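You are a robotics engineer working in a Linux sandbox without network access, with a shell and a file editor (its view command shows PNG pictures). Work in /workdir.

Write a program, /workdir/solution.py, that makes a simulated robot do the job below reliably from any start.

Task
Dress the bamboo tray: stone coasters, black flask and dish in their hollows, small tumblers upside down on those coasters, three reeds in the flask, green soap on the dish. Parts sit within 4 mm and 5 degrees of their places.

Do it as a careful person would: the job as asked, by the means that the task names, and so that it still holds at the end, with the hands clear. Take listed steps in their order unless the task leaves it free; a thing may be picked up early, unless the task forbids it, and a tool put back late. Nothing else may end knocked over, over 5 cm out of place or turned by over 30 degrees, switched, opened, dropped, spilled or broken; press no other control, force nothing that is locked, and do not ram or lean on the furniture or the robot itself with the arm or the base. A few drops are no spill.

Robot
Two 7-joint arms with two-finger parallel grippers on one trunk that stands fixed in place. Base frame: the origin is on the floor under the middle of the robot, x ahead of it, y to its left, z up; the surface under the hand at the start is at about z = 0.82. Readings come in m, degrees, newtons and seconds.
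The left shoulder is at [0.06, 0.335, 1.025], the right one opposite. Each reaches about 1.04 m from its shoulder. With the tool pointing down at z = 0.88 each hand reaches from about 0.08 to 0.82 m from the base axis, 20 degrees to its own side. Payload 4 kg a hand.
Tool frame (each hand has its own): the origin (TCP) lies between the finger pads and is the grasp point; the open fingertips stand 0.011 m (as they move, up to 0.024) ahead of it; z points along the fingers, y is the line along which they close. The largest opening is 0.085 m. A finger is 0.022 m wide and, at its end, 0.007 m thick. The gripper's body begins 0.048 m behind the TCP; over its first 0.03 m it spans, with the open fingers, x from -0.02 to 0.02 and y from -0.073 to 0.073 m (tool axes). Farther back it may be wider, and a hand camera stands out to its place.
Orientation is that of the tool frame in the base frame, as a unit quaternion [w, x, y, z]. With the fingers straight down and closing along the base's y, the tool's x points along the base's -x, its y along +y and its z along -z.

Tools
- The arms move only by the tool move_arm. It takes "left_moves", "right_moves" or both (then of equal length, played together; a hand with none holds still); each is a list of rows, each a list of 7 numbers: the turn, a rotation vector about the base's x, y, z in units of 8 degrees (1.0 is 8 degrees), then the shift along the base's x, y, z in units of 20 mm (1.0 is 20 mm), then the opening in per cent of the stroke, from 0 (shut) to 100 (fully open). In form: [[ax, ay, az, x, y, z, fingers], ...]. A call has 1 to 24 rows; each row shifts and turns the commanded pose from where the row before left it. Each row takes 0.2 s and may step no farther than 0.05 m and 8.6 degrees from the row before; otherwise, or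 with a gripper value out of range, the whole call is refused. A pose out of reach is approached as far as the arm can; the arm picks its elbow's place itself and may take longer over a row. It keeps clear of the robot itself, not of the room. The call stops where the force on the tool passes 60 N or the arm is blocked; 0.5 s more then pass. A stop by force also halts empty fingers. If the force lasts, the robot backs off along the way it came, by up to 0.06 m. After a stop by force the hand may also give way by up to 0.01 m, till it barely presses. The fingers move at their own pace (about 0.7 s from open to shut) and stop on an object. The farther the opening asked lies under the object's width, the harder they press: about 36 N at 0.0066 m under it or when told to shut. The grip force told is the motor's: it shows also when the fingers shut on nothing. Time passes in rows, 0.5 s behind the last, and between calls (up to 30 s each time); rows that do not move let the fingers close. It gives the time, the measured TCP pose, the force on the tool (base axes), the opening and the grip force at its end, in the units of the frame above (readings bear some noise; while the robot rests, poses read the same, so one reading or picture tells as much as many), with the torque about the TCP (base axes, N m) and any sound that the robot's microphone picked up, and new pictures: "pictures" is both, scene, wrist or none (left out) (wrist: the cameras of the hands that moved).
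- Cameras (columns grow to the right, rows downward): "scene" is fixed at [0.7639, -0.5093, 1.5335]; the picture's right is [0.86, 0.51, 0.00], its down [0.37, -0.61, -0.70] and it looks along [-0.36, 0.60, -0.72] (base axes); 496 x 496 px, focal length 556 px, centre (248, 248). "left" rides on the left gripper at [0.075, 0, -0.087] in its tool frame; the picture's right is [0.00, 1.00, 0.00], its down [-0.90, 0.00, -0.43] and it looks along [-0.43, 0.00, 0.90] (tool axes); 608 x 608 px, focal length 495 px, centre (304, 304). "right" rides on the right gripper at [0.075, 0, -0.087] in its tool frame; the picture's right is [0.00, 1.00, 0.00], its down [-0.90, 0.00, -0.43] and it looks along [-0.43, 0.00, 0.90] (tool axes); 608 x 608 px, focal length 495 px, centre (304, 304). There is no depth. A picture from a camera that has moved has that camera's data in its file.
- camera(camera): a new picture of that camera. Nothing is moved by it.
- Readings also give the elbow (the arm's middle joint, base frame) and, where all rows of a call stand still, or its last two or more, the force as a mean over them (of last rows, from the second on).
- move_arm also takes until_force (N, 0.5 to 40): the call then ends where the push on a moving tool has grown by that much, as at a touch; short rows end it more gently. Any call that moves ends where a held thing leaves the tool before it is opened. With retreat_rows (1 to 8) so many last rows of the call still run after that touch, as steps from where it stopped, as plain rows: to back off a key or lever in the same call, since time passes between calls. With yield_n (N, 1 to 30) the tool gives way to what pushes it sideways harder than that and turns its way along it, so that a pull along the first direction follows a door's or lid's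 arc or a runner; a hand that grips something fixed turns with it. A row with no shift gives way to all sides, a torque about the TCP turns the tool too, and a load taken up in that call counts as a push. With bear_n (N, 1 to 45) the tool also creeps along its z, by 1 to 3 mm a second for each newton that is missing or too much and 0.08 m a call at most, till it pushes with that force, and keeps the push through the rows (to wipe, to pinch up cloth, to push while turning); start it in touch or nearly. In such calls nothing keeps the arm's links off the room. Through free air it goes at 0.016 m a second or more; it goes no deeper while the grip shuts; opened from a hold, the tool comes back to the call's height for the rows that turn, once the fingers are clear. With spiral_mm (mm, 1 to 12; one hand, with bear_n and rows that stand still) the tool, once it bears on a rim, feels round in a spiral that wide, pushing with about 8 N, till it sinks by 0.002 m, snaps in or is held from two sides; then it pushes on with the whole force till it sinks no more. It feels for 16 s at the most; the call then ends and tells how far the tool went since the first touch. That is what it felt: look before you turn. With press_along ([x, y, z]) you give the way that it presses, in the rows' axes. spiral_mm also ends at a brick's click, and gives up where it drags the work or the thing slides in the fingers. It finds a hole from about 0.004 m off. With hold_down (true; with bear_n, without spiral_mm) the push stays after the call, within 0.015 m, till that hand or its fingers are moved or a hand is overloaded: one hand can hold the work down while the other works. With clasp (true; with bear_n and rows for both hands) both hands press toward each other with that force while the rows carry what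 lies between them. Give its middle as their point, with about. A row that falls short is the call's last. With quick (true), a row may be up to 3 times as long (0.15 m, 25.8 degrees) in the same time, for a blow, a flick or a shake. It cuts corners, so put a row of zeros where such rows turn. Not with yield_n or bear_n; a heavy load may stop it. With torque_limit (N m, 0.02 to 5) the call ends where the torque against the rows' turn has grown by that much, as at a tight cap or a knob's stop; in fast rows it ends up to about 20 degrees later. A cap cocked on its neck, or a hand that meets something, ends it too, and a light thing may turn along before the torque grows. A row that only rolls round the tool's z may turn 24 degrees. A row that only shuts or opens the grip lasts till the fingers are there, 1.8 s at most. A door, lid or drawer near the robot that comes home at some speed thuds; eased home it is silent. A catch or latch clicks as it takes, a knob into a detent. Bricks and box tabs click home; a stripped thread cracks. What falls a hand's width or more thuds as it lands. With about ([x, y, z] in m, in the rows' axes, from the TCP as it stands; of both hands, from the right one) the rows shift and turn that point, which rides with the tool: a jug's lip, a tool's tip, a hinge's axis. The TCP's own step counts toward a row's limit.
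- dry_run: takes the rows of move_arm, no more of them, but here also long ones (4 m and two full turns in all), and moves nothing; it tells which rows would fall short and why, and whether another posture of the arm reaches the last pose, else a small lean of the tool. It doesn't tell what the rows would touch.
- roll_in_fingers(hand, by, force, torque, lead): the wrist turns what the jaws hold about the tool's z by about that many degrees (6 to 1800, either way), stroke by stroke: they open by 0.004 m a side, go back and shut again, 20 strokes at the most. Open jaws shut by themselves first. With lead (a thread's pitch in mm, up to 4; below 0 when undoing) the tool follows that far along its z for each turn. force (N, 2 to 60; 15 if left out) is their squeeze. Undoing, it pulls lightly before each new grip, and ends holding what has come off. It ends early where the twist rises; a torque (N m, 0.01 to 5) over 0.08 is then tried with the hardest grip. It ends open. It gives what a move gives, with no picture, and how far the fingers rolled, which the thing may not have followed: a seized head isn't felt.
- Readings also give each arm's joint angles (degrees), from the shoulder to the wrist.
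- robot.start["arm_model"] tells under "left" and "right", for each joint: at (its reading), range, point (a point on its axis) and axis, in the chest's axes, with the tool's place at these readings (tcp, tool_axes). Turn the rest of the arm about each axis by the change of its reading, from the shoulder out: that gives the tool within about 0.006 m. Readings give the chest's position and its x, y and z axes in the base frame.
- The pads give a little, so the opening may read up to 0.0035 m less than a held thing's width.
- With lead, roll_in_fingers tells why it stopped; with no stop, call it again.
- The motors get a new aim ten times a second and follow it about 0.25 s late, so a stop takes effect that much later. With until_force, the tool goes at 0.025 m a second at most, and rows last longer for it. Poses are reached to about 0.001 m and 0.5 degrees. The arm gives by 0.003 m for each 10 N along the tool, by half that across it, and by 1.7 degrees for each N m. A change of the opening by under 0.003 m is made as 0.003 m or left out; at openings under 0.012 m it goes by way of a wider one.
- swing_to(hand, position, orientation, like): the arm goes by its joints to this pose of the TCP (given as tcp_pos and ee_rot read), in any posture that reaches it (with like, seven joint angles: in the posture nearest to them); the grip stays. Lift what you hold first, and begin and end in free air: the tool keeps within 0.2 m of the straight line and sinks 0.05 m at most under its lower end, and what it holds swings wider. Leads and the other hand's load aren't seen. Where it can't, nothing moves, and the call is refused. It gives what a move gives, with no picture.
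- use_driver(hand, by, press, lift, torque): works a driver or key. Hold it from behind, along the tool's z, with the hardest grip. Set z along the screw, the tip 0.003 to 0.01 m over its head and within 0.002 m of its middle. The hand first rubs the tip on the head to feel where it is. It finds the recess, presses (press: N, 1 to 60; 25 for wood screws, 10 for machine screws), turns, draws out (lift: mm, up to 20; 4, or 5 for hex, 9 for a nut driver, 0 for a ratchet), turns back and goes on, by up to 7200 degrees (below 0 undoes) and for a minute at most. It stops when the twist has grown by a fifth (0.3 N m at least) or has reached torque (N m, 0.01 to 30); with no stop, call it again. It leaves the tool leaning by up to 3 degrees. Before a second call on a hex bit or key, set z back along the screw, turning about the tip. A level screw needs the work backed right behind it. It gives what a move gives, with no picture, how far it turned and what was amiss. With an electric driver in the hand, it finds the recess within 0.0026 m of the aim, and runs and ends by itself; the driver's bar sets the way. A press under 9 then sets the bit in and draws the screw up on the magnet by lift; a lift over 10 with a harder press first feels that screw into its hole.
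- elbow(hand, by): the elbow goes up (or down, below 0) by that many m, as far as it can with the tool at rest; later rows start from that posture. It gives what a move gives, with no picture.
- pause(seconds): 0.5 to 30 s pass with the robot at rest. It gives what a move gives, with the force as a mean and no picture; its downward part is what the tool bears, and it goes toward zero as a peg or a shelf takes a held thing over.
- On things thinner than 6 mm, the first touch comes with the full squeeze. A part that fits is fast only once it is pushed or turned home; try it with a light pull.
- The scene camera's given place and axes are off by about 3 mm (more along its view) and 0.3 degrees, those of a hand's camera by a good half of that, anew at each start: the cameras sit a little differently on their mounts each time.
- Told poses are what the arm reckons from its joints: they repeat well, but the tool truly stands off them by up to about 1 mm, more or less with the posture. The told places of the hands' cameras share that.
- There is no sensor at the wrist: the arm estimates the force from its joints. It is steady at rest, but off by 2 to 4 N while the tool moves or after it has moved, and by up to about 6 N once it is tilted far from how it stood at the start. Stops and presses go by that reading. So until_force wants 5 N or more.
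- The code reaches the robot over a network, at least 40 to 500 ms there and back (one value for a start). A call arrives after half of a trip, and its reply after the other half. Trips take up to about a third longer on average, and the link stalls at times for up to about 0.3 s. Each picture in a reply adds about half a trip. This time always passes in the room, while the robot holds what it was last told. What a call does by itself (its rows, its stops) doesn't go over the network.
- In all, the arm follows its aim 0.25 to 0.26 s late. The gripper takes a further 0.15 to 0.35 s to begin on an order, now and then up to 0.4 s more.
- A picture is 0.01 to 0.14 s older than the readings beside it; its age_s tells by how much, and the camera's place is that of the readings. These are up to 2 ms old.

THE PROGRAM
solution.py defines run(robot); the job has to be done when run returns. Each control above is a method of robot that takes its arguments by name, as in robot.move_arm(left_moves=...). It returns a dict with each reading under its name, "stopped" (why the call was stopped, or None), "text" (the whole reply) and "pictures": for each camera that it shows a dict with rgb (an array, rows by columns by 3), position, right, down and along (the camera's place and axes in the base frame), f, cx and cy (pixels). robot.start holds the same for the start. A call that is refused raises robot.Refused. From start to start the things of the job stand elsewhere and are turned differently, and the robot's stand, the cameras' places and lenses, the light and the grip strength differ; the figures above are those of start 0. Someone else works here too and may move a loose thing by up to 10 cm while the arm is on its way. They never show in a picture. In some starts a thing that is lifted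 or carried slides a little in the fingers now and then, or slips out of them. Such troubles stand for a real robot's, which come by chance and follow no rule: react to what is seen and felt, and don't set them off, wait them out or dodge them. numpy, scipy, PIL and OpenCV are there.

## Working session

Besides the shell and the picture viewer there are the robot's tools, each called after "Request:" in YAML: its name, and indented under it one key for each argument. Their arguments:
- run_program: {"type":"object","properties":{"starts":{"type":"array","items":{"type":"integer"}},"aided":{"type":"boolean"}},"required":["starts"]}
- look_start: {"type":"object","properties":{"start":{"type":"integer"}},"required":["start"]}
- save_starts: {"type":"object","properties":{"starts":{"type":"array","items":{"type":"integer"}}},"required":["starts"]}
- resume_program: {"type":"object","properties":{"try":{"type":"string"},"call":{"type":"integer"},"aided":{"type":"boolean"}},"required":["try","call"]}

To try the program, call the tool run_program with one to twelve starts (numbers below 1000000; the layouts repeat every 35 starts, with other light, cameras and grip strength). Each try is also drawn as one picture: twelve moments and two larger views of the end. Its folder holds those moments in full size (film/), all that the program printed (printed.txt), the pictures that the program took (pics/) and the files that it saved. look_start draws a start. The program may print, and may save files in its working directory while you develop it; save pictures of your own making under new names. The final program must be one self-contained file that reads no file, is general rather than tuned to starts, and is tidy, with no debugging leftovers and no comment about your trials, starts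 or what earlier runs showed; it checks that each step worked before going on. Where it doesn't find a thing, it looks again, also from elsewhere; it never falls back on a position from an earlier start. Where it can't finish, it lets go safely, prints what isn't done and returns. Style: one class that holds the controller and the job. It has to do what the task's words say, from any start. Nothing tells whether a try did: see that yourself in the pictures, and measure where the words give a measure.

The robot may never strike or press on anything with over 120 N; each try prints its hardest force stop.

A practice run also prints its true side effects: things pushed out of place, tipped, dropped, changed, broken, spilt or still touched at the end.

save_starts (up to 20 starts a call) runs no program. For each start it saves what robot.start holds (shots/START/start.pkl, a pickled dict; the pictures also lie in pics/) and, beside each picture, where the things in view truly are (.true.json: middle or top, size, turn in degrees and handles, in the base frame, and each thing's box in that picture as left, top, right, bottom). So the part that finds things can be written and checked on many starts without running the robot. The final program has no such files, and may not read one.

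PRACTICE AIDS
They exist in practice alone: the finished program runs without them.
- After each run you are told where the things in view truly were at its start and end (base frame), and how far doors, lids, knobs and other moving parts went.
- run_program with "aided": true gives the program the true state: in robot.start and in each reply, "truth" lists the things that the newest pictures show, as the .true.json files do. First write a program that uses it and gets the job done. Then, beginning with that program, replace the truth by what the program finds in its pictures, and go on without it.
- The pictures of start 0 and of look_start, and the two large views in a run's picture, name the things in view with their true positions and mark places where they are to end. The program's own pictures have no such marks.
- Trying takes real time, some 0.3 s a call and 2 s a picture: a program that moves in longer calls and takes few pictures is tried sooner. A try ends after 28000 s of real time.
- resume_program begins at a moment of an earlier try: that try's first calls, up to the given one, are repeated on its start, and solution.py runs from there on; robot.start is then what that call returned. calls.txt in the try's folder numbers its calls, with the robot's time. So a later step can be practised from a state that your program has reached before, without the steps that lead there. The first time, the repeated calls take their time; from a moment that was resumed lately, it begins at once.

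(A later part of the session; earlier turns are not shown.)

```bash
cd /workdir/dev && cat p3_motion.py
```

```text
    def known(self):
        return [thing for thing in self.things if thing.is_known]

    def relocate(self, thing, pose):
        """Notes a thing's new pose; what it bears goes with it."""
        change = pose @ inverse(thing.pose)
        thing.pose = pose
        for other in self.things:
            if other.base is thing:
                self.relocate(other, change @ other.pose)

    def bases(self, thing):
        """The thing and all that it stands on."""
        return [] if thing is None else [thing] + self.bases(thing.base)

    # ------------------------------------------------------------ moving

    def note(self, reply):
        self.readings = reply
        self.tools = {hand: self.told_tool(hand) for hand in SIDES}
        for hand, grip in self.grips.items():
            self.relocate(grip.thing, self.tools[hand] @ grip.pose)

    def play(self, hand, rows, **options):
        """Sends rows of turn and shift with the hand's opening; tells whether all of them ran."""
        fingers = float(np.clip(100 * self.openings[hand] / STROKE, 0, 100))
        for first in range(0, len(rows), 24):
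            moves = [[*map(float, row), fingers] for row in rows[first:first + 24]]
            self.note(self.robot.move_arm(**{hand + "_moves": moves}, **options))
            if self.readings["stopped"]:
                return False
        return True

    def move(self, hand, *poses, pace=0.03, **options):
        """Moves a tool straight through poses at a pace per row; tells whether it got there."""
        rows = []
        for start, end in zip((self.tools[hand], *poses), poses):
            twist = twist_between(start, end)
            count = 1 + int(max(length(twist[:3]) / pace, np.degrees(length(twist[3:])) / 7))
            rows += [np.r_[np.degrees(twist[3:]) / 8, twist[:3] / 0.02] / count] * count
        if not self.play(hand, rows + [np.zeros(6)], **options):
            return False
        miss = twist_between(self.tools[hand], poses[-1])
        return length(miss[:3]) < 0.004 and np.degrees(length(miss[3:])) < 2

    def shift(self, hand, step, **options):
        return self.move(hand, frame(step) @ self.tools[hand], **options)

    def feel(self, hand, pose, pace=0.0015):
        """Moves a tool slowly and stops at a touch; tells whether the way was free."""
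        return self.move(hand, pose, pace=pace, until_force=6)

    def set_fingers(self, hand, opening):
        self.openings[hand] = opening
        self.play(hand, [np.zeros(6)] * 5)

    def is_gripping(self, hand, width):
        """Whether the shut fingers stand on something about as wide as this."""
        return max(width - 0.008, 0.002) < self.readings[hand + "_gripper_width"] < width + 0.004

    def look(self, hand):
        self.play(hand, [np.zeros(6)], pictures="wrist")
        return self.view(hand)

    def follow_route(self, hand, goal):
        route = self.route(hand, goal)
        return route is not None and self.move(hand, *route)

    def travel(self, hand, goal):
        """Takes a tool to a pose by a clear way, setting the arm's posture right if need be; tells whether it did."""
        if not self.is_wound(hand):
            if self.follow_route(hand, goal):
                return True
            if self.readings["stopped"]:
                return False
        return self.unwind(hand) and self.follow_route(hand, goal)

    def is_wound(self, hand):
        """Whether an upper arm has come to lean backward, which drives the first joint toward its end."""
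        return self.readings[hand + "_joint angles"][1] < min(self.posture(hand, self.tools[hand])[1], 0) - 12

    def unwind(self, hand):
        """Parks a hand in the posture that the plans reckon with; tells whether it could."""
        if not self.follow_route(hand, parked(hand)) and not self.readings["stopped"]:
            self.shift(hand, (parked(hand) - self.tools[hand])[2, 3] * UP)
        return not self.readings["stopped"] and self.tools[hand][2, 3] > 1.1 and self.swing(hand, parked(hand))

    def swing(self, hand, goal):
        """Takes a tool to a pose high up by the arm's joints, elbow up; tells whether it could."""
        side, quaternion = SIDES[hand], np.roll(Rotation.from_matrix(goal[:3, :3]).as_quat(), 1)
        joints = np.multiply(self.posture(hand, goal)[:7], (-side, 1, 1, 1, side, 1, side))
        try:
            self.note(self.robot.swing_to(hand=hand, position=goal[:3, 3].tolist(), orientation=quaternion.tolist(),
                                          like=joints.tolist()))
        except self.robot.Refused:
            return False
        return not self.readings["stopped"]

    def park(self, hand):
        return length((self.tools[hand] - parked(hand))[:3, 3]) < 0.02 or self.travel(hand, parked(hand))

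    # ------------------------------------------------------------ planning

    @staticmethod
    def posture(hand, tools):
        """The joint angles for tool poses with the elbow straight up, then the wrist's span and its level part."""
        forward = tools[..., :3, 2]
        wrist = tools[..., :3, 3] - WRIST * forward - shoulder(hand)
        span, hinge = length(wrist)[..., None], unit(np.cross(UP, wrist))
        foot = (UPPER_ARM ** 2 - FOREARM ** 2 + span ** 2) / (2 * span)
        elbow = foot * unit(wrist) + np.sqrt(np.maximum(UPPER_ARM ** 2 - foot ** 2, 0)) * np.cross(unit(wrist), hinge)
        forearm = unit(wrist - elbow)
        bend = unit(np.cross(forearm, forward))
        heading = np.degrees(np.arctan2(wrist[..., 1], wrist[..., 0]))
        return np.stack([heading, angle(UP, elbow, hinge), 0 * heading, angle(elbow, forearm),
                         angle(hinge, bend, forearm), angle(forearm, forward),
                         angle(bend, -tools[..., :3, 1], forward), span[..., 0], length(wrist[..., :2])], -1)

    def strain(self, hand, tools):
        """How awkward tool poses are for an arm; at least BLOCKED where they are out of reach."""
        values, (least, low, high, most) = self.posture(hand, tools), POSTURE_BOUNDS.T
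        excess = np.maximum(np.maximum((low - values) / (low - least), (values - high) / (most - high)), 0)
        return np.where(excess < 1, excess ** 2, BLOCKED * excess).sum(-1)

    def crowding(self, tools, spheres, margin, extra=(), skipped=None, beneath=()):
        """How close a tool's spheres come to things at some poses; at least BLOCKED where they touch one."""
        points, radii = carried(tools, spheres[:, :3]), spheres[:, 3]

        def gaps(body):
            return (distance(body, points) - radii).min(-1)

        bodies = [(solid(frame(), (9, 9, COUNTER)), 0), *((body, 6) for body in extra)]
        bodies += [(self.body(thing, margin=0.0015 * (thing.kind == "reed")), 6 * (thing not in beneath))
                   for thing in self.known() if thing is not skipped and not self.holder(thing)]
        cost = sum(np.clip(1 - gaps(zone) / 0.01, 0, 3) for zone in self.unseen_zones)
        for body, weight in bodies:
            gap = gaps(body)
            cost = cost + np.where(gap < 0.0008, BLOCKED * (1.1 - 100 * gap), weight * np.exp(-np.abs(gap) / margin))
        return cost

    def spheres(self, hand):
        """Middles and radii of spheres that fill a hand and what it holds."""
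        spheres = hand_spheres(max(self.readings[hand + "_gripper_width"], self.openings[hand]))
        if hand not in self.grips:
            return spheres
        grip = self.grips[hand]
        half, radius = grip.thing.shape.half, min(*grip.thing.shape.half, 0.012)
        filling = product(*(np.linspace(radius - size, size - radius, int(size / radius + 0.9)) for size in half))
        filling = carried(grip.pose, np.add(list(filling), half[2] * UP))
        return np.vstack([spheres, np.c_[filling, np.full(len(filling), radius)]])

    def route(self, hand, goal):
        """The corners of a short way to a pose, or None. It is in reach and clear, or no worse than its start."""
        start, other, spheres = self.tools[hand], self.other(hand), self.spheres(hand)
        other_hand = hand_solids(self.tools[other], self.readings[other + "_gripper_width"])
        most_strain = max(BLOCKED, 1.01 * self.strain(hand, start))
        most_crowding = max(BLOCKED, 1.01 * self.crowding(start, spheres, 0.01, other_hand))
        aside = unit(np.cross(UP, goal[:3, 3] - start[:3, 3]))
        home, options = pointing((0.52, 0.3 * SIDES[hand], 1.16), 0, 20), []

        def lifted(tool):
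            inward = unit((shoulder(hand) - tool[:3, 3]) * (1, 1, 0))
            steps = [rise * UP for rise in np.arange(0, 0.22, 0.04)] + [0.05 * (UP - 2 * tool[:3, 2])]
            return [frame(step) @ tool for step in steps + [rise * (UP + inward) for rise in (0.06, 0.12)]]

        for first, last in product(lifted(start), lifted(goal)):
            halfway = twisted(first, twist_between(first, last) / 2)
            for middle in [home] + [frame(detour * aside) @ halfway for detour in (0, 0.1, -0.1, 0.2, -0.2)]:
                corners = np.array([start, first, middle, last, goal])
                options.append((length(np.diff(corners[:, :3, 3], axis=0)).sum(), corners))
        best, least = None, np.inf
        for way, corners in sorted(options, key=lambda option: option[0]):
            if way > least:
                break
            tools = np.vstack([way_between(*leg) for leg in zip(corners, corners[1:], (4, 16, 16, 4))])
            strain = self.strain(hand, tools).max()
            if strain < most_strain and way + 0.05 * strain < least:
                crowding = self.crowding(tools, spheres, 0.01, other_hand)
                cost = way + 0.05 * strain + 0.3 * crowding[3:-4].max()
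                if crowding.max() < most_crowding and cost < least:
                    best, least = corners, cost
        if best is None:
            return None
        return [end for start, end in zip(best, best[1:]) if not np.allclose(start, end)] or [goal]

    @staticmethod
    def other(hand):
        return "right" if hand == "left" else "left"

    @staticmethod
    def stance(thing, pose):
        """A frame in the middle of a thing whose z is most nearly up, and the half sizes along its axes."""
        axes, half = pose[:3, :3], thing.shape.half
        upward = int(np.argmax(np.abs(axes[2])))
        order = np.roll([0, 1, 2], 2 - upward)
        up, along = axes[:, upward] * np.sign(axes[2, upward]), axes[:, order[0]]
        if thing.shape.is_round and upward != 2:
            along, order = axes[:, 2], [2, 0, 1]
            up = unit(UP - along * along[2])
        return frame(carried(pose, half[2] * UP), np.c_[along, np.cross(up, along), up]), half[order]

    def grasps(self, thing, pose):
        """Ways to take a thing from above, each with the thing's pose and the pads' middle in the tool's frame."""
        stance, half = self.stance(thing, pose)
        is_standing = abs(pose[2, 2]) > 0.7
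        depth = thing.shape.grip if is_standing else min(2 * half[2] - 0.0003, half[2] + 0.011, 0.036)
        ways = product(range(0, 360, 15), [0]) if thing.shape.is_round and is_standing else product(
            range(0, 360, 90), (0, 0.25, -0.25, 0.5, -0.5, 0.75, -0.75))
        grasps = []
        for (heading, shift), lean in product(ways, LEANS):
            along, width = 2 * half[:2][::1 if heading % 180 == 0 else -1]
            if width < 0.078:
                tool = pointing((0, 0, 0), 0, lean)
                pad = carried(tool, PAD + (0, 0, fingertip(width)))
                touch = pad[pad[:, 2] < pad[:, 2].min() + depth].mean(0)
                cost = 3 * shift ** 2
                if thing.kind == "tumbler" and is_standing:
                    # Pads that end off a round wall's middle would push it over as they part from it.
                    touch[0], cost = pad[pad[:, 2] < pad[:, 2].min() + 0.003, 0].mean(), (lean / 20) ** 2
                offset = frame((shift * along / 2 - touch[0], 0, half[2] - depth - pad[:, 2].min()))
                held = inverse(stance @ turn("z", heading) @ offset @ tool) @ pose
                if thing.kind == "reed":
                    # Seen end on, a reed hides its own foot from the camera.
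                    ends = carried(inverse(MOUNT) @ held, [0 * UP, 2 * thing.shape.half[2] * UP])
                    cost += 8 * np.exp(-(angle(*ends) / 2.7) ** 2)
                grasps.append(Record(thing=thing, width=width, pose=held, pivot=touch @ tool[:3, :3], cost=cost,
                                     misses=0))
        return grasps

    def cruise(self, thing, pose):
        """How far above a pose a thing, or the hand that comes for it, is clear of all that is low."""
        stance, half = self.stance(thing, pose)
        return max(CRUISE - (stance[2, 3] - half[2]), 0.02)

    def difficulty(self, hand, grasps, poses, gap, rise, beneath):
        """For each grasp and each pose of its thing, how awkward and how tight it is with the fingers ajar."""
        tools = np.array(poses) @ inverse(np.array([grasp.pose for grasp in grasps]))[:, None]
        lean = np.degrees(np.arctan2(tools[..., 2, 0], -tools[..., 2, 2]))
        cost = self.strain(hand, tools) + self.strain(hand, raised(tools, rise)) + ((lean - 20) / 30) ** 2
        cost[(np.abs(tools[..., 2, 1]) > 0.25) | (np.abs(lean - 25) > 55)] = BLOCKED
        widths = np.array([grasp.width for grasp in grasps])
        for width in set(widths):
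            chosen = (cost < BLOCKED) & (widths == width)[:, None]
            if chosen.any():
                cost[chosen] += self.crowding(tools[chosen], hand_spheres(min(width + gap, STROKE)), 0.004,
                                              skipped=grasps[0].thing, beneath=beneath)
        return cost

    def take_costs(self, hand, thing, grasps):
        rise = max(CRUISE - self.stance(thing, thing.pose)[0][2, 3], self.cruise(thing, thing.pose))
        costs = self.difficulty(hand, grasps, [thing.pose], TAKE_GAP, rise, self.bases(thing.base))[:, 0]
        for missed in (grasp for missed_hand, grasp in thing.misses if missed_hand == hand):
            costs += [1 + 2 * (np.linalg.norm(grasp.pose - missed.pose) < 0.6) for grasp in grasps]
        return costs + [grasp.cost for grasp in grasps]

    def put_costs(self, hand, grasps, seat):
        """For each grasp, the cost of the best way to put its thing on a seat, and the thing's spin there."""
        thing = grasps[0].thing
        spins = np.arange(0, 360, max(thing.shape.repeat, 15))
        poses = [self.seat_pose(seat, spin, 0.001) for spin in spins]
        costs = self.difficulty(hand, grasps, poses, PUT_GAP, self.cruise(thing, poses[0]), self.bases(seat.base))
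        return costs.min(1), spins[costs.argmin(1)]

    @staticmethod
    def seat_pose(seat, spin=0.0, rise=0.0):
        """A thing's pose on a seat, spun about its axis and drawn out of the seat."""
        pose = seat.pose if seat.base is None else seat.base.pose @ seat.pose
        outward = pose[:3, 2] if pose[2, 2] > 0.7 else UP
        return frame(rise * outward) @ pose @ turn("z", spin)

    def is_wrong_way_up(self, thing):
        return thing.pose[:3, 2] @ self.seat_pose(thing.seat)[:3, 2] < -0.7

    def plan_pass(self, giver, grasp):
        """The cost of the best handover that turns a thing over, the giver's pose for it and the taker's grasp."""
        taker, thing = self.other(giver), grasp.thing
        regrasps = self.grasps(thing, self.seat_pose(thing.seat))
        offsets = grasp.pose @ inverse(np.array([regrasp.pose for regrasp in regrasps]))
        costs = self.put_costs(taker, regrasps, thing.seat)[0]
        for index, regrasp in enumerate(regrasps):
            points = hand_spheres(regrasp.width + TAKE_GAP)
            gap = min((distance(body, carried(offsets[index], points[:, :3])) - points[:, 3]).min()
                      for body in hand_solids(np.eye(4), grasp.width + PUT_GAP))
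            costs[index] += regrasp.cost if gap > 0.002 else BLOCKED
        sideways = turn("x", -90 * SIDES[giver]) @ pointing((0, 0, 0), 0, 20)
        meetings = np.array([frame((x, y, z)) @ turn("z", yaw) @ sideways
                             for x, y, z, yaw in product((0.5, 0.56), (-0.06, 0, 0.06), (1.09, 1.13), (-15, 0, 15))])
        tools = meetings[:, None] @ offsets
        costs = costs + self.strain(giver, meetings)[:, None] + self.strain(taker, tools)
        costs += 4 * (1 - np.abs(tools[..., 2, 1])) + 2 * (tools[..., 0, 0] < 0)
        meeting, index = np.unravel_index(costs.argmin(), costs.shape)
        return costs.min(), meetings[meeting], regrasps[index]

    def plan_take(self, thing):
        """The cost of the best way to take a thing for its seat, the hand and the grasp.

        A grasp that doesn't lead to the seat is a last resort: the thing is then set down on the way.
        """
        grasps, plans = self.grasps(thing, thing.pose), [(BLOCKED, None, None)]
        for hand in SIDES:
            costs = self.take_costs(hand, thing, grasps)
            usable, costs = [grasp for grasp, cost in zip(grasps, costs) if cost < BLOCKED], costs[costs < BLOCKED]
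            if usable:
                onward = (self.plan_pass(hand, usable[costs.argmin()])[0] if self.is_wrong_way_up(thing)
                          else self.put_costs(hand, usable, thing.seat)[0])
                costs = costs + np.minimum(onward, DETOUR)
                plans.append((costs.min(), hand, usable[costs.argmin()]))
        return min(plans, key=lambda plan: plan[0])

    def rest_poses(self, thing, level=0.0):
        """The ways in which a thing can stay on a level above the counter, each over the origin."""
        poses = []
        for rest in thing.shape.rests[thing.kind == "reed":]:
            stance, half = self.stance(thing, rest)
            poses.append(frame((COUNTER + level + half[2]) * UP - stance[:3, 3]) @ rest)
        return poses

    def spare_seat(self, hand):
        """The free place from which the thing in a hand is best taken anew, or None."""
        grip = self.grips[hand]
        thing, held = grip.thing, grip.thing.pose
        others = [self.body(other) for other in self.known() if other is not thing]
        seats = [Record(base=None, pose=frame((*spot, 0)) @ turn("z", yaw) @ rest, depth=0.0)
                 for spot, yaw, rest in product(self.spots, range(0, 360, 30), self.rest_poses(thing))
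                 if (yaw < thing.shape.repeat or rest[2, 2] ** 2 < 0.5)
                 and all(distance(body, np.r_[spot, COUNTER]) > length(thing.shape.half) for body in others)]
        seats += [thing.home] if thing.home else []
        best, least = None, BLOCKED
        for cost, seat in sorted(((self.put_costs(hand, [grip], seat)[0][0], seat) for seat in seats),
                                 key=lambda option: option[0])[:40]:
            if cost < least:
                thing.pose = self.seat_pose(seat)
                cost += min(self.plan_take(thing)[0], 2 * DETOUR)
            if cost < least:
                best, least = seat, cost
        thing.pose = held
        return best
```

```bash
cd /workdir/dev && cat p4_job.py
```

```text
    # ------------------------------------------------------------ finding things

    def add(self, kind, home=None):
        """Notes a thing of the job; one with a home is taken to stand there.

        is_known: its pose is roughly known. is_sure: nothing speaks against that pose.
        is_level: its height and lean follow from what it rests on. is_handled: it may have fallen.
        misses: the hands and grasps that have failed to take it where it is now.
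        """
        thing = Record(number=len(self.things), kind=kind, shape=SHAPES[kind], pose=np.eye(4), base=None, home=home,
                       seat=None, is_known=False, is_sure=False, is_level=True, is_handled=False, misses=[])
        self.things.append(thing)
        if home:
            self.note_seated(thing, home)
        return thing

    def note_seated(self, thing, seat, spin=0.0):
        self.relocate(thing, self.seat_pose(seat, spin))
        thing.base, thing.is_known, thing.is_sure, thing.is_level = seat.base, True, True, True

    @staticmethod
    def seat_on(base, pose, depth=0.0, needs=None):
        """A seat at a pose on a base's top, sunk into it by a depth. It may need another thing in its place first."""
        return Record(base=base, pose=frame(2 * base.shape.half[2] * UP) @ pose @ frame(-depth * UP), depth=depth,
                      needs=needs)

    def scan(self, heading=0):
        """Pictures of the whole counter, taken with both hands."""
        views = []
        for hand, side in SIDES.items():
            for x, y in ((0.44, 0.39), (0.44, 0.13), (0.6, 0.13), (0.6, 0.39)):
                if self.travel(hand, pointing((x, side * y, 1.16), side * heading, 28)):
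                    views.append(self.look(hand))
            self.park(hand)
        return views

    def survey(self):
        """Finds the things on the counter; tells whether the tray is among them."""
        views = [self.view(hand) for hand in SIDES]
        for hand, side in SIDES.items():
            self.swing(hand, pointing((0.44, side * 0.39, 1.16), 0, 28))
        views += self.scan()
        for hand in SIDES:
            self.calibrate(hand, [view for view in views if view.hand == hand])
        for kind in ("tray", "stand", "coaster", "coaster", "flask", "dish", "soap", "tumbler", "tumbler"):
            self.search(self.add(kind), views, *WORKSPACE)
        tray, stand, *loose = self.things
        if not self.locate(tray):
            return False
        x, y = tray.pose[:2, 3]
        self.unseen_zones = [solid(frame((x + 0.5 + behind, y, COUNTER)), (0.5, 2, height))
                             for behind, height in ((0.06, 0.08), (0.125, 0.2), (0.2, 1))]
        self.locate(stand)
        for x in STAND_HOLES:
            self.add("reed", self.seat_on(stand, frame((x, 0, 0)), STAND_DEPTH))
        self.spots = [thing.pose[:2, 3] for thing in loose if self.locate(thing)]
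        return True

    def search(self, thing, views, low, high):
        """Looks for a thing in the views, between two corners of the counter; tells whether it was found.

        One that has been handled may also lie on its side, on the tray or against something.
        """
        others = [other for other in self.known() if thing not in self.bases(other)]
        thing.is_known, thing.base, found = False, None, []
        for level in (0, 0.014, 0.024) if thing.is_handled else (0,):
            masks = [self.body(other) for other in others if self.body(other).half[2] * 2 > level + 0.002]
            for rest in self.rest_poses(thing, level)[:None if thing.is_handled else 1]:
                for guess in self.sightings(thing, rest, views, low, high, masks):
                    found += self.try_out(thing, guess, views, others, level > 0)
        if found:
            _, pose, thing.is_level = max(found, key=lambda sighting: sighting[0])
            is_reversed = thing.shape.repeat == 180 and pose[:3, 0] @ thing.pose[:3, 0] < 0
            self.relocate(thing, pose @ turn("z", 180 * is_reversed))
        thing.is_known = thing.is_sure = bool(found)
        return thing.is_known

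    def try_out(self, thing, guess, views, others, needs_support):
        """The fits near a guess that can be the thing, each with its merit, its pose and whether it is level."""
        def gap(pose):
            inside = carried(pose, (self.scatter[:, :3] * 0.35 + UP) * thing.shape.half)
            return min((distance(self.body(other), inside).min() for other in others), default=1)

        is_near, fits = thing.is_handled and gap(guess) < 0.016, []
        if gap(guess) < (-0.012 if is_near else -0.002) or (needs_support and not is_near):
            return fits
        for lean in (0, 6) if is_near else (0,):
            pose, support = self.fit(thing, views, (2, 2, lean / 2, lean, lean, 2),
                                     frame(self.body(thing, guess).pose[:3, 3]), guess)
            if support > thing.shape.proof - 0.05 and gap(pose) > -0.002 and self.has_tint(thing, pose, views):
                is_usual = pose[2, 2] > 0.9 and not thing.shape.is_clear
                fits.append((support + 0.06 * is_usual - lean / 100, pose, not lean))
        return fits

    def track(self, thing, views):
        """Measures a thing afresh, and first what it stands on; tells whether all are about where they were."""
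        if thing.base is not None and not self.track(thing.base, views):
            return False
        if thing.kind == "reed" and thing.base is not None:
            mouth = thing.base.pose[2, 3] + 2 * thing.base.shape.half[2] - thing.pose[2, 3]
            pose, support = self.fit_leaning(thing, views, (0.4, 0.4, 0.7, 0.5, 0.5, 0),
                                             frame(carried(thing.pose, mouth * UP)),
                                             product((0, -1.3, 1.3, -2.6, 2.6), repeat=2))
        else:
            lean = 0 if thing.is_level else 2
            pose, support = self.fit(thing, views, (2.5, 2.5, 0.5 + lean / 2, lean, lean, 2),
                                     frame(self.body(thing).pose[:3, 3]))
        if thing.is_level:
            pose[2, 3] = thing.pose[2, 3]
        thing.is_sure = support > thing.shape.proof
        if thing.is_sure:
            self.relocate(thing, pose)
        return thing.is_sure

    def confirm(self, thing, views):
        """Tells whether the views show a thing about where it was, by its edges and its colour."""
        thing.is_sure = bool(views) and self.track(thing, views) and self.has_tint(thing, thing.pose, views)
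        return thing.is_sure

    def look_down(self, point, height, aside=0.0):
        """A list with the picture of a point that the handier arm takes from above, or an empty one."""
        options = []
        for hand, heading, rise in product(SIDES, (-60, -30, 0, 30, 60), (0, 0.04, 0.08)):
            tool = frame(point) @ turn("z", heading) @ pointing((-0.3 * (height + rise), aside, height + rise), 0, 28)
            cost = self.strain(hand, tool) + self.crowding(tool, hand_spheres(STROKE), 0.01)
            cost += length(self.tools[hand][:3, 3] - point) + abs(heading) / 600 + 5 * rise + 20 * (hand in self.grips)
            options.append((cost, hand, tool))
        cost, hand, tool = min(options, key=lambda option: option[0])
        if hand not in self.grips:
            self.openings[hand] = STROKE
        return [self.look(hand)] if cost < BLOCKED and self.park(self.other(hand)) and self.travel(hand, tool) else []

    def inspect(self, thing):
        """Takes a close look at a thing; tells whether it is there."""
        middle = self.body(thing).pose[:3, 3]
        return self.confirm(thing, self.look_down(middle, max(CRUISE + 0.06 - middle[2], 0.14)))

    def find(self, thing):
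        """Looks for a thing: near its last place, then twice all over the counter."""
        last, thing.misses = np.r_[self.body(thing).pose[:2, 3], COUNTER], []
        for heading in (None, 0, -25):
            thing.is_known = False
            if heading is None:
                views = self.look_down(last, 0.28, 0.05) + self.look_down(last, 0.28, -0.05)
                corners = last[:2] - 0.2, last[:2] + 0.2
            else:
                views, corners = self.scan(heading), WORKSPACE
            for seat in filter(None, (thing.home, thing.is_handled and thing.seat)):
                self.note_seated(thing, seat)
                if self.confirm(thing, views) and self.inspect(thing):
                    return True
            if views and self.search(thing, views, *corners) and self.inspect(thing):
                return True
        thing.is_known = thing.is_sure = False
        return False

    def locate(self, thing):
        """Makes sure where a thing is, and what it stands on; tells whether that is known now."""
        if thing.base is not None and not self.locate(thing.base):
            return False
        return thing.is_sure or (thing.is_known and self.inspect(thing)) or self.find(thing)

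    def check_grip(self, hand, views):
        """Measures how a thing sits in a hand. An earlier picture helps to tell it from what lies behind."""
        grip, view = self.grips[hand], views[-1]
        anchor = view.tool @ frame(grip.pivot)
        if grip.thing.kind == "reed":
            # A reed may be as bright as the tray, but it is never as yellow.
            blueness = 100 * (view.image[..., [2, 2, 2]] + 8) / (view.image[..., [0, 0, 0]] + 8)
            pose, support = self.fit_leaning(grip.thing, [view, Record(**{**vars(view), "image": blueness})],
                                             (1, 0.3, 1.5, 0.6, 0.8, 0.6), anchor,
                                             product([0], (0, -2, 2, -4, 4, -6, 6)))
        else:
            earlier = [Record(**{**vars(view), "image": other.image}) for other in views[-2:-1]]
            pose, support = self.fit(grip.thing, [view] + (earlier + [view]) * len(earlier),
                                     (2.5, 0.5, 2.5, 0.6, 3, 0.6), anchor)
        if support > grip.thing.shape.proof - 0.1:
            grip.pose = inverse(view.tool) @ pose
            self.relocate(grip.thing, pose)

    def misfit(self, thing):
        """How far a thing is from its seat; under 1 if it sits well."""
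        shape, seat = thing.shape, self.seat_pose(thing.seat)
        offset = (self.body(thing).pose - self.body(thing, seat).pose)[:3, 3]
        yaw = 0 if shape.is_round else 90 - abs(90 - angle(thing.pose[:3, 0], seat[:3, 0]))
        return max(length(offset) / 0.0026, angle(thing.pose[:3, 2], seat[:3, 2]) / 3.5, yaw / 3.5)

    def is_seated(self, thing):
        return thing.is_sure and not self.holder(thing) and self.misfit(thing) < 1

    # ------------------------------------------------------------ handling things

    def pick(self, hand, grasp):
        """Takes a thing and lifts it; tells whether it is in the hand."""
        thing = grasp.thing
        stance, half = self.stance(thing, thing.pose)
        planned, top = stance[:3, 3], stance[2, 3] + half[2]
        pads = carried(thing.pose @ inverse(grasp.pose), PAD + (0, 0, fingertip(grasp.width)))
        low = top + 0.008 - pads[:, 2].min()
        high = low + max(CRUISE - top, 0.03)
        self.openings[hand] = min(grasp.width + TAKE_GAP, STROKE)
        if not self.park(self.other(hand)):
            return False
        for step, rise in ((self.travel, high), (self.move, low)):
            if not step(hand, raised(thing.pose @ inverse(grasp.pose), rise)):
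                return False
            if not self.confirm(thing, [self.look(hand)]) or length(self.body(thing).pose[:3, 3] - planned) > 0.008:
                self.shift(hand, (high - rise) * UP)
                return False
        tool = thing.pose @ inverse(grasp.pose)
        if self.move(hand, raised(tool, low)):
            self.feel(hand, tool, 0.004)
            if length((self.tools[hand] - tool)[:3, 3]) < 0.004:
                self.close(hand, grasp)
        outward = thing.pose[:3, 2] if thing.kind == "reed" and thing.base is not None else UP
        thing.is_sure = hand in self.grips
        if thing.is_sure:
            thing.base, thing.is_handled = None, True
        self.shift(hand, self.cruise(thing, thing.pose) * outward, pace=0.015)
        return self.still_holds(hand)

    def close(self, hand, grasp):
        """Shuts a hand on a thing, and opens it again if it finds something else or nothing."""
        self.set_fingers(hand, grasp.width - SQUEEZE)
        if self.is_gripping(hand, grasp.width):
            self.grips[hand] = Record(**vars(grasp))
        else:
            self.set_fingers(hand, min(grasp.width + TAKE_GAP, STROKE))

    def release(self, hand):
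        self.set_fingers(hand, min(self.grips.pop(hand).width + PUT_GAP, STROKE))

    def still_holds(self, hand):
        """Whether a hand has its thing. One that has slipped out counts as lost."""
        if hand in self.grips and not self.is_gripping(hand, self.grips[hand].width):
            thing = self.grips.pop(hand).thing
            thing.is_known = thing.is_sure = self.holder(thing) is not None
        return hand in self.grips

    def pass_over(self, giver, meeting, regrasp):
        """Turns the thing in a hand on its side and gives it to the other hand."""
        taker, thing = self.other(giver), regrasp.thing
        if not self.travel(giver, meeting):
            return
        self.check_grip(giver, [self.look(giver)])
        self.openings[taker] = min(regrasp.width + TAKE_GAP + 0.006, STROKE)
        outward = (thing.pose @ inverse(self.seat_pose(thing.seat)))[:3, 2]

        def before(gap):
            return frame(gap * outward) @ thing.pose @ inverse(regrasp.pose)

        for step, gap in ((self.travel, 0.09), (self.move, 0.035)):
            if not (self.still_holds(giver) and step(taker, before(gap))):
                break
            view = self.look(taker)
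            view.blockers += hand_solids(self.tools[giver], self.readings[giver + "_gripper_width"])
            pose, support = self.fit(thing, [view], (2, 2, 2, 1.5, 1.5, 1.5), frame(self.body(thing).pose[:3, 3]))
            if support > thing.shape.proof and self.still_holds(giver):
                self.grips[giver].pose, thing.pose = inverse(self.tools[giver]) @ pose, pose
        else:
            if self.move(taker, before(0.035)) and self.feel(taker, before(0), 0.004):
                self.close(taker, regrasp)
        leaver, way = (giver, -outward) if taker in self.grips else (taker, outward)
        if leaver == giver and self.still_holds(giver):
            self.release(giver)
        self.shift(leaver, 0.08 * way)
        self.park(leaver)

    def put(self, hand, seat):
        """Sets the thing in a hand on a seat, and lets go once it is felt to stand there."""
        grip = self.grips[hand]
        thing, spin, views = grip.thing, self.put_costs(hand, [grip], seat)[1][0], []
        nudge = frame(np.r_[0.001 * self.scatter[grip.misses, :2] * (grip.misses > 1), 0])
        grip.misses += 1

        def aim(rise):
            return nudge @ self.seat_pose(seat, spin, rise)

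        def above(rise):
            return aim(rise) @ inverse(grip.pose)

        def way_to(rise):
            return (aim(rise) - thing.pose)[:3, 3]

        def measure(is_grip_seen=thing.kind != "reed"):
            views.append(self.look(hand))
            if self.still_holds(hand) and is_grip_seen:
                self.check_grip(hand, views)
            return hand in self.grips and (seat.base is None or self.track(seat.base, views[-1:]))

        high, low = self.cruise(thing, self.seat_pose(seat)), seat.depth + 0.008
        if not self.park(self.other(hand)):
            return
        if thing.kind == "reed" and seat.base is not None:
            # A reed's foot shows well against the bare tray in front of the flask, but not against the flask.
            tray = self.things[0].pose
            backdrop = carried(tray, (FLASK_HOLLOW, -0.034 * np.sign(tray[0, 1]), 2 * SHAPES["tray"].half[2]))
            behind = on_level((above(high) @ MOUNT)[:3, 3], aim(high)[:3, 3], backdrop[2])
            if self.travel(hand, frame(backdrop - behind) @ above(high)):
                measure(True)
        if not (self.still_holds(hand) and self.travel(hand, above(high)) and measure()):
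            return
        if self.move(hand, above(low)) and measure() and self.move(hand, above(low)):
            for _ in range(3):
                if length(way_to(low)[:2]) > 0.0005 and self.still_holds(hand):
                    self.shift(hand, way_to(low))
            if self.still_holds(hand):
                self.feel(hand, frame(way_to(-0.007)) @ self.tools[hand])
        if self.still_holds(hand) and -0.0045 < -way_to(0)[2] < 0.005 + seat.depth / 10:
            self.release(hand)
            self.note_seated(thing, seat, spin)
            self.shift(hand, max(high - seat.depth, 0.07) * UP, pace=0.015)
            self.confirm(thing, [self.look(hand)])
        elif hand in self.grips:
            self.shift(hand, way_to(high), pace=0.015)

    def set_aside(self, hand):
        """Frees a hand: at a free place if it can, else on whatever is beneath."""
        seat = self.spare_seat(hand)
        for _ in range(3):
            if seat is not None and self.still_holds(hand):
                self.put(hand, seat)
        if self.still_holds(hand):
            thing = self.grips[hand].thing
            stance, half = self.stance(thing, thing.pose)
            self.feel(hand, raised(self.tools[hand], COUNTER + half[2] - stance[2, 3]), 0.004)
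            self.release(hand)
            thing.is_known = thing.is_sure = False
            self.shift(hand, 0.1 * UP)

    # ------------------------------------------------------------ the job

    def advance(self, thing):
        """Takes the next step that brings a thing nearer to its seat; tells whether there was one."""
        hand = self.holder(thing)
        if hand is None:
            _, hand, grasp = self.plan_take(thing)
            if hand is None:
                return False
            thing.misses = [] if self.pick(hand, grasp) else thing.misses + [(hand, grasp)]
        elif self.is_wrong_way_up(thing) and (plan := self.plan_pass(hand, self.grips[hand]))[0] < BLOCKED:
            self.pass_over(hand, *plan[1:])
        elif self.put_costs(hand, [self.grips[hand]], thing.seat)[0][0] < DETOUR:
            self.put(hand, thing.seat)
        else:
            self.set_aside(hand)
        for hand in SIDES:
            self.still_holds(hand)
        return True

    def settle(self, thing):
        """Brings a thing to its seat, whatever becomes of it on the way."""
        for steps_left in range(12, -1, -1):
            if not (self.locate(thing) and self.locate(thing.seat.base)) or self.is_seated(thing):
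                break
            if not (steps_left and self.advance(thing)):
                break
        if self.holder(thing):
            self.set_aside(self.holder(thing))

    def assign(self, kind, seat):
        """Gives a seat to the nearest spare thing of a kind."""
        spare = [thing for thing in self.things if thing.kind == kind and thing.seat is None]
        thing = min(spare, key=lambda thing: length((thing.pose - self.seat_pose(seat))[:3, 3]))
        thing.seat = seat
        return thing

    def parts(self):
        """The parts with their seats, in the order of the task."""
        tray, seat = self.things[0], self.seat_on
        coasters = [self.assign("coaster", seat(tray, frame((x, 0, 0)), TRAY_DEPTH)) for x in COASTER_HOLLOWS]
        flask = self.assign("flask", seat(tray, frame((FLASK_HOLLOW, 0, 0)), TRAY_DEPTH))
        dish = self.assign("dish", seat(tray, frame((DISH_HOLLOW, 0, 0)), TRAY_DEPTH))
        height = 2 * (SHAPES["coaster"].half[2] + SHAPES["tumbler"].half[2]) - TRAY_DEPTH
        tumblers = [self.assign("tumbler", seat(tray, frame((x, 0, height)) @ turn("x", 180), needs=coaster))
                    for x, coaster in zip(COASTER_HOLLOWS, coasters)]
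        reeds = [self.assign("reed", seat(flask, frame((x, 0, 0)) @ turn("y", lean), FLASK_DEPTH, flask))
                 for x, lean in FLASK_HOLES]
        soap = self.assign("soap", seat(dish, np.eye(4), DISH_DEPTH, dish))
        return [*coasters, flask, dish, *tumblers, *reeds, soap]

    def review(self, parts):
        """Looks the tray over; what doesn't seem to sit well is left in doubt. Coasters show by their tumblers."""
        tray = self.things[0]
        views = [view for x in (-0.085, 0.085) for view in self.look_down(carried(tray.pose, (x, 0, 0.05)), 0.22)]
        for thing in parts:
            if views and thing.kind != "coaster" and self.is_seated(thing):
                thing.is_sure = self.confirm(thing, views) and self.misfit(thing) < 1

    def dress(self):
        """Does the job and tells what remains undone."""
        if not self.survey():
            return ["the tray wasn't found"]
        parts = self.parts()
        for _ in range(3):
            for thing in parts:
                if thing.seat.needs is None or self.is_seated(thing.seat.needs):
                    self.settle(thing)
            self.review(parts)
            if all(map(self.is_seated, parts)):
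                break
        return [f"a {thing.kind} isn't seen to be in its place" for thing in parts if not self.is_seated(thing)]

    def work(self):
        """Does the job, and ends with the hands empty and clear."""
        try:
            undone = self.dress()
        except self.robot.Refused as refusal:
            undone = [f"the robot refused a move ({refusal})"]
        with suppress(self.robot.Refused):
            for hand in SIDES:
                if self.still_holds(hand):
                    self.set_aside(hand)
                self.park(hand)
        print("Not done: " + "; ".join(undone) + "." if undone else "The tray is dressed.")


def run(robot):
    TrayDresser(robot).work()
```

```bash
cd /workdir/dev && cat tail.py mk.sh ed.py bang.sh; cat pf2.py; cat dv.py
```

```text
# ================================================================ development logging
import pickle, time, traceback
NAMES = {'tray': 'bamboo tray', 'stand': 'reed stand', 'coaster': 'stone coaster', 'flask': 'scent flask',
         'dish': 'small dish', 'soap': 'soap cake', 'tumbler': 'small tumbler', 'reed': 'thick reed'}
np.set_printoptions(precision=1, suppress=True, linewidth=220)


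class Spy:
    def __init__(self, robot, say):
        self.robot, self.start, self.Refused, self.calls, self.say = robot, robot.start, robot.Refused, [], say
        self.keep('start', {}, robot.start)

    def keep(self, name, args, reply):
        slim = dict(reply)
        slim['pictures'] = {c: {k: v for k, v in p.items() if k != 'rgb'} for c, p in (reply.get('pictures') or {}).items()}
        self.calls.append((name, args, slim))

    def __getattr__(self, name):
        def call(**args):
            reply = getattr(self.robot, name)(**args)
            self.keep(name, args, reply)
            if 'left the tool' in (reply.get('stopped') or ''):
                self.say('!! SLIP', [reply[h + '_tcp_pos'] for h in SIDES if h + '_moves' in args])
            elif reply.get('stopped') and 'changed by as much' in reply['stopped']:
                pass
            elif reply.get('stopped'):
                self.say('!! STOP', reply['stopped'][:110], [reply[h + '_force'] for h in SIDES if h + '_moves' in args])
            for line in reply['text'].split('\n'):
                if any(w in line.lower() for w in ('sound', 'thud', 'short', 'heard')) and 'stopped' not in line:
                    self.say('!! TEXT', line[:200])
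            return reply
        return call


class Logged(TrayDresser):
    fits, quiet = [], False

    def say(self, *a):
        print('%3d %5.1f' % (len(self.robot.calls) - 1, self.readings['time']), *a, file=self.out, flush=True)

    def truth(self, thing, pose):
        c = self.body(thing, pose).pose[:3, 3]
        T = [t for t in self.readings.get('truth') or [] if t['name'] == NAMES[thing.kind] and 'centre' in t]
        if not T:
            return ''
        t = min(T, key=lambda t: length(c - t['centre']))
        return 'E%s T%s' % ((c - t['centre']) * 1000, t.get('tilt'))

    def logfit(self, thing, views, spread, anchor, guess, pose, support):
        start = thing.pose if guess is None else guess
        if guess is None and (thing.kind != 'tray' or support < .55 or length((pose - start)[:3, 3]) > .003):
            A = frame(start[:3, 3]) if anchor is None else anchor
            d = twist_between(np.eye(4), inverse(A) @ pose @ inverse(start) @ A)
            self.say('   fit', thing.kind + '*' * bool(self.holder(thing)), '%.2f' % support, d[:3] * 1000, np.degrees(d[3:]),
                     'tilt %.1f' % angle(pose[:3, 2], UP), self.truth(thing, pose))
        self.fits.append(dict(kind=thing.kind, name=thing.number, views=[(v.call, v.hand, v.pose, v.blockers) for v in views], spread=spread, anchor=anchor,
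                              start=start, pose=pose.copy(), support=support, guess=guess is not None, held=self.holder(thing), call=len(self.robot.calls) - 1,
                              others=[vars(self.body(o)) for o in self.known() if o is not thing]))

    def fit(self, thing, views, spread, anchor=None, guess=None):
        pose, support = super().fit(thing, views, spread, anchor, guess)
        if not self.quiet:
            self.logfit(thing, views, spread, anchor, guess, pose, support)
        return pose, support

    def fit_leaning(self, thing, views, spread, anchor, leans):
        self.quiet = True
        pose, support = super().fit_leaning(thing, views, spread, anchor, leans)
        self.quiet = False
        self.logfit(thing, views, spread, anchor, None, pose, support)
        return pose, support

    def confirm(self, thing, views):
        ok = super().confirm(thing, views)
        if not ok:
            self.say('!! confirm failed', thing.kind, 'views', len(views), 'tint', bool(views) and self.has_tint(thing, thing.pose, views))
        elif thing.is_handled and thing.base is thing.seat.base:
            m = self.misfit(thing)
            self.say('!!' if m > .85 else '  ', 'misfit', thing.kind, '%.2f' % m)
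        return ok

    def view(self, hand):
        v = super().view(hand)
        v.call = len(self.robot.calls) - 1
        return v

    def move(self, hand, *poses, **o):
        ok = super().move(hand, *poses, **o)
        miss = twist_between(poses[-1], self.tools[hand])
        q = np.array(self.readings[hand + '_joint angles'])
        if 'until_force' in o:
            self.say('   feel', ok, miss[:3] * 1000, 'F', self.readings[hand + '_force'])
        elif not ok and not (length(miss[:2]) < .003 and -.009 < miss[2] < 0):
            self.say('!! move', hand, ok, 'miss', miss[:3] * 1000, np.degrees(miss[3:]), 'q', q, 'model', self.posture(hand, poses[-1])[:7])
        return ok

    def set_fingers(self, hand, opening):
        super().set_fingers(hand, opening)
        r = self.readings
        self.say('   fingers', hand, '%.1f ->' % (opening * 1000), r[hand + '_gripper_width'], r[hand + '_finger_force'], r[hand + '_force'])

    def plan_take(self, thing):
        cost, hand, g = result = super().plan_take(thing)
        if self.holder(thing):
            pass
        elif hand:
            t = thing.pose @ inverse(g.pose)
            self.say('!!' * int(cost > DETOUR) + 'plan', thing.kind, hand, 'cost %.1f' % cost, 'w %.0f' % (g.width * 1000), 'at', thing.pose[:3, 3] * 1000,
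                     'az %.0f lean %.0f' % (np.degrees(np.arctan2(t[1, 0], t[0, 0])), np.degrees(np.arctan2(t[2, 0], -t[2, 2]))))
        else:
            self.say('!! no plan', thing.kind)
        return result


def traced(name):
    def method(self, *a, **k):
        def short(x):
            if isinstance(x, Record):
                return getattr(x, 'kind', None) or getattr(getattr(x, 'thing', None), 'kind', '')
            return x if isinstance(x, (str, bool, type(None))) else ''
        if name not in ('route', 'search'):
            self.say('!! ' * (name in ('find', 'set_aside', 'inspect', 'unwind')) + name, *[short(x) for x in a])
        result = getattr(TrayDresser, name)(self, *a, **k)
        if name == 'search':
            self.say('!! ' * (len(self.robot.calls) > 22 or not result) + 'search', a[0].kind, result, a[0].pose[:3, 3] * 1000, 'tilt %.0f' % angle(a[0].pose[:3, 2], UP), self.truth(a[0], a[0].pose))
        elif result is None and name == 'route' or result is False:
            self.say('!!', name, '->', result)
        elif name == 'put' and a[0] in self.grips:
            self.say('!! put ended holding')
        return result
    setattr(Logged, name, method)


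for _name in ('route', 'search', 'pick', 'put', 'pass_over', 'find', 'inspect', 'set_aside', 'review', 'unwind'):
    traced(_name)


def run(robot):
    d = Logged(Spy(robot, lambda *a: d.say(*a)))
    d.out, d.fits = open('dev.log', 'w'), []
    try:
        d.work()
        d.say('END')
    except Exception:
        d.say(traceback.format_exc())
        print(traceback.format_exc()[-300:])
    pickle.dump(dict(calls=d.robot.calls, fits=[{k: ([(c, h, p, [vars(b) for b in B]) for c, h, p, B in v] if k == 'views' else v)
                                                 for k, v in f.items()} for f in d.fits], mounts=d.mounts), open('log.pkl', 'wb'))
cd /workdir/dev
cat p1_head.py p2_vision.py p3_motion.py p4_job.py > final.py
if [ "$1" = final ]; then cp final.py ../solution.py; else cat final.py tail.py > ../solution.py; fi
python -c "import ast;ast.parse(open('/workdir/solution.py').read())"
def sub(f,a,b):
    s=open('/workdir/dev/'+f).read(); assert s.count(a)==1,(f,s.count(a),a); open('/workdir/dev/'+f,'w').write(s.replace(a,b))
def between(f,a,b,new):
    s=open('/workdir/dev/'+f).read(); assert s.count(a)==1,(f,a); i=s.index(a); j=s.index(b,i+1); open('/workdir/dev/'+f,'w').write(s[:i]+new+s[j:])
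H,V,M,J='p1_head.py','p2_vision.py','p3_motion.py','p4_job.py'
# usage: bang.sh 011 [maxlines]
for d in /workdir/runs/$1*; do echo "== $(basename $d) $(tail -1 $d/dev.log | cut -c1-60)"; grep -n '!!\|Error\|line ' $d/dev.log | cut -c1-${3:-150} | head -${2:-25}; done
from dv import *
rng=np.random.default_rng(1); C=[]
for r in sorted(glob.glob('/workdir/runs/01[23]*')):
    L=load(r); F=[f for f in L.fits if f['kind']=='flask' and not f['guess'] and len(f['views'])==1 and f['support']>.45]
    F=[f for f in F if length(f['views'][0][2][:3,3]-f['pose'][:3,3])<.23 and not(r.endswith('16') and f['call']>66)]
    for f in (F[:5] if r.endswith('013_start5') else F[:2]):
        C.append((L,f,fitviews(L,f)))
print(len(C))
P=dict(hx=26.9,hy=17.9,c=2.5,b0=.6,h1=61.5,b1=3,bx=1.4,cx=23.9,cy=13.9,cc=1.5,b2=.8,b2x=.7,hr=4.8)
def edges(P,sharp):
    p=Record(**{k:v/1000 for k,v in P.items()})
    return np.vstack([body_edges([ring(p.hx-p.b0,p.hy-p.b0,p.c,0),ring(p.hx,p.hy,p.c,p.b0),ring(p.hx,p.hy,p.c,p.h1-p.b1),ring(p.hx-p.bx,p.hy-p.bx,p.c,p.h1)],[0,0,0,sharp[0]]),
      body_edges([ring(p.cx,p.cy,p.cc,p.h1),ring(p.cx,p.cy,p.cc,.07-p.b2),ring(p.cx-p.b2x,p.cy-p.b2x,p.cc,.07)],sharp[1:]),*(face_edges(circle(p.hr,.07,x*.0164)) for x in(-1,0,1))])
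def score(E,detail=False):
    out=[]
    for L,f,V in C:
        D=TrayDresser(Record(start=L.calls[0][2])); th=D.add('flask'); th.shape=Record(**{**vars(th.shape),'edges':E}); th.pose=f['start']
        if f['held']: D.grips={f['held']:Record(thing=th)}
        p,s=D.fit(th,V,(1.5,1.5,.7,.3,.3,1),frame(carried(f['start'],.035*UP))); out.append((s,(p-f['start'])[2,3]*1000,bool(f['held'])))
    out=np.array(out)
    if detail: print('support',out[:,0].round(2),'dz held %.2f free %.2f'%(out[out[:,2]>0,1].mean(),out[out[:,2]==0,1].mean()))
    return out[:,0].mean()
print('old',score(SHAPES['flask'].edges,True))
S={sh:score(edges(P,sh)) for sh in((0,0,0,0),(0,1,0,0),(0,1,1,0),(0,1,0,1),(0,0,1,0),(1,1,1,0))}; print(S); sh=max(S,key=S.get); best=S[sh]
for step in(.8,.4,.2):
    for k in P:
        if k in('hx','hy'): continue
        for sg in(1,-1):
            while True:
                Q={**P,k:P[k]+sg*step*(.5 if k in('hx','hy','cx','cy','hr','h2') else 1)}
                if Q[k]<.05: break
                s=score(edges(Q,sh))
                if s<=best+.0005: break
                P,best=Q,s
    print({k:round(v,2) for k,v in P.items()},best,flush=True)
score(edges(P,sh),True)
import sys,time,pickle,json,glob
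import numpy as np
from mont import mont
from fit0 import truth_of,tpose
exec(''.join(open('/workdir/dev/'+f).read() for f in('p1_head.py','p2_vision.py','p3_motion.py','p4_job.py')))
np.set_printoptions(precision=2,suppress=True,linewidth=200)
class Thing(Record):
    __eq__=object.__eq__; __hash__=object.__hash__
def draw(v,items,zoom=3,pad=20,gain=1.0,size=None,gamma=.7):
    D=TrayDresser; S=[]
    for e,p,cl in items:
        a,b=D.outline(e,p,v.pose[:3,3],cl); a,b=D.project(v,a)[0],D.project(v,b)[0]
        S+=[np.linspace(x,y,max(1,int(length(x-y)/4)),endpoint=False) for x,y in zip(a,b)]
    UV=np.vstack(S); lo=np.clip(UV.min(0)-pad,0,560).astype(int); hi=np.clip(UV.max(0)+pad,40,607).astype(int)
    im=v.image[lo[1]:hi[1],lo[0]:hi[0]]
    if size: zoom=size/max(im.shape[:2])
    im=255*(np.clip(im*gain,0,255)/255)**gamma
    im=cv2.resize(im.astype(np.uint8),None,fx=zoom,fy=zoom,interpolation=cv2.INTER_CUBIC)
    for u in UV:
        q=((u-lo+.5)*zoom).astype(int); cv2.circle(im,(int(q[0]),int(q[1])),1 if zoom>3 else 0,(0,255,255),-1)
    return np.ascontiguousarray(im[...,::-1])

def load(run):
    d=sorted(glob.glob(f'/workdir/runs/{run}*'))[0] if '/' not in run else run
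    L=Record(**pickle.load(open(d+'/log.pkl','rb'))); L.dir=d
    F=[f for f in sorted(glob.glob(d+'/pics/*.png')) if '/000_' not in f]; K=[(i,h) for i,c in enumerate(L.calls) if i for h in c[2]['pictures']]
    L.files=dict(zip(K,F)); L.files.update({(0,h):f'{d}/pics/000_{h}.png' for h in('left','right','scene')})
    return L
def getview(L,call,hand,pose=None,blockers=None):
    r=dict(L.calls[call][2]); r['pictures']={hand:dict(r['pictures'][hand],rgb=cv2.imread(L.files[call,hand])[...,::-1].copy())}
    D=TrayDresser(Record(start=r)); D.mounts=L.mounts; v=D.view(hand); v.call=call
    if blockers is not None: v.blockers=[Record(**b) for b in blockers]
    return v
def fitviews(L,f): return [getview(L,*a) for a in f['views']]
def showfits(L,pred,size=480,cols=4,which='pose',**kw):
    ims=[]
    for f in L.fits:
        if pred(f):
            v=getview(L,*f['views'][-1]); S=SHAPES[f['kind']]
            im=draw(v,[(S.edges,f[which],S.is_clear)],size=size,**kw)
            cv2.putText(im,'%d %s %.2f'%(f['call'],f['kind'],f['support']),(3,14),0,.5,(0,0,255),1); ims.append(im)
    return ims
def truths(L,call,kind):
    from_names={'tray': 'bamboo tray', 'stand': 'reed stand', 'coaster': 'stone coaster', 'flask': 'scent flask','dish': 'small dish', 'soap': 'soap cake', 'tumbler': 'small tumbler', 'reed': 'thick reed'}
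    return [t for t in L.calls[call][2].get('truth') or [] if t['name']==from_names[kind]]
def plane(v,pose,z,w,h,res,gain=1.,gamma=.6,grid=True,ax=(0,1)):
    a=(np.arange(int(w/res))+.5)*res-w/2; b=(np.arange(int(h/res))+.5)*res-h/2
    X=np.zeros((len(b),len(a),3))+z; X[...,ax[0]]+=a[None]; X[...,ax[1]]-=b[:,None]
    uv=TrayDresser.project(v,X@pose[:3,:3].T+pose[:3,3])[0].astype(np.float32); im=cv2.remap(v.image,uv,None,cv2.INTER_CUBIC)
    im=np.ascontiguousarray((255*(np.clip(im*gain,0,255)/255)**gamma).astype(np.uint8)[...,::-1])
    if grid:
        for x in np.arange(-200,200,1):
            for y in np.arange(-200,200,1):
                if abs(x)<w*500 and abs(y)<h*500 and (x%5==0 or y%5==0):
                    cv2.circle(im,(int((x/1000+w/2)/res),int((y/1000+h/2)/res)),1 if x%5==0 and y%5==0 else 0,(0,0,255) if x==0 or y==0 else (0,255,0),-1)
    return im
def colours(L):
    out={}
    for h in SIDES:
        px=np.vstack([cv2.imread(L.files[k])[:350:8,::8,::-1].reshape(-1,3) for k in L.files if k[1]==h and k[0]<=20]).astype(float)
        out[h]=np.median(px[px[:,1]>np.median(px[:,1])],0)
    return out
def surveyviews(L):
    V=[getview(L,*k) for k in sorted(L.files) if k[0]<=20 and k[1]!='scene']
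    D=TrayDresser(Record(start=L.calls[0][2])); D.mounts=L.mounts; D.counter_colours=colours(L); return D,V
```

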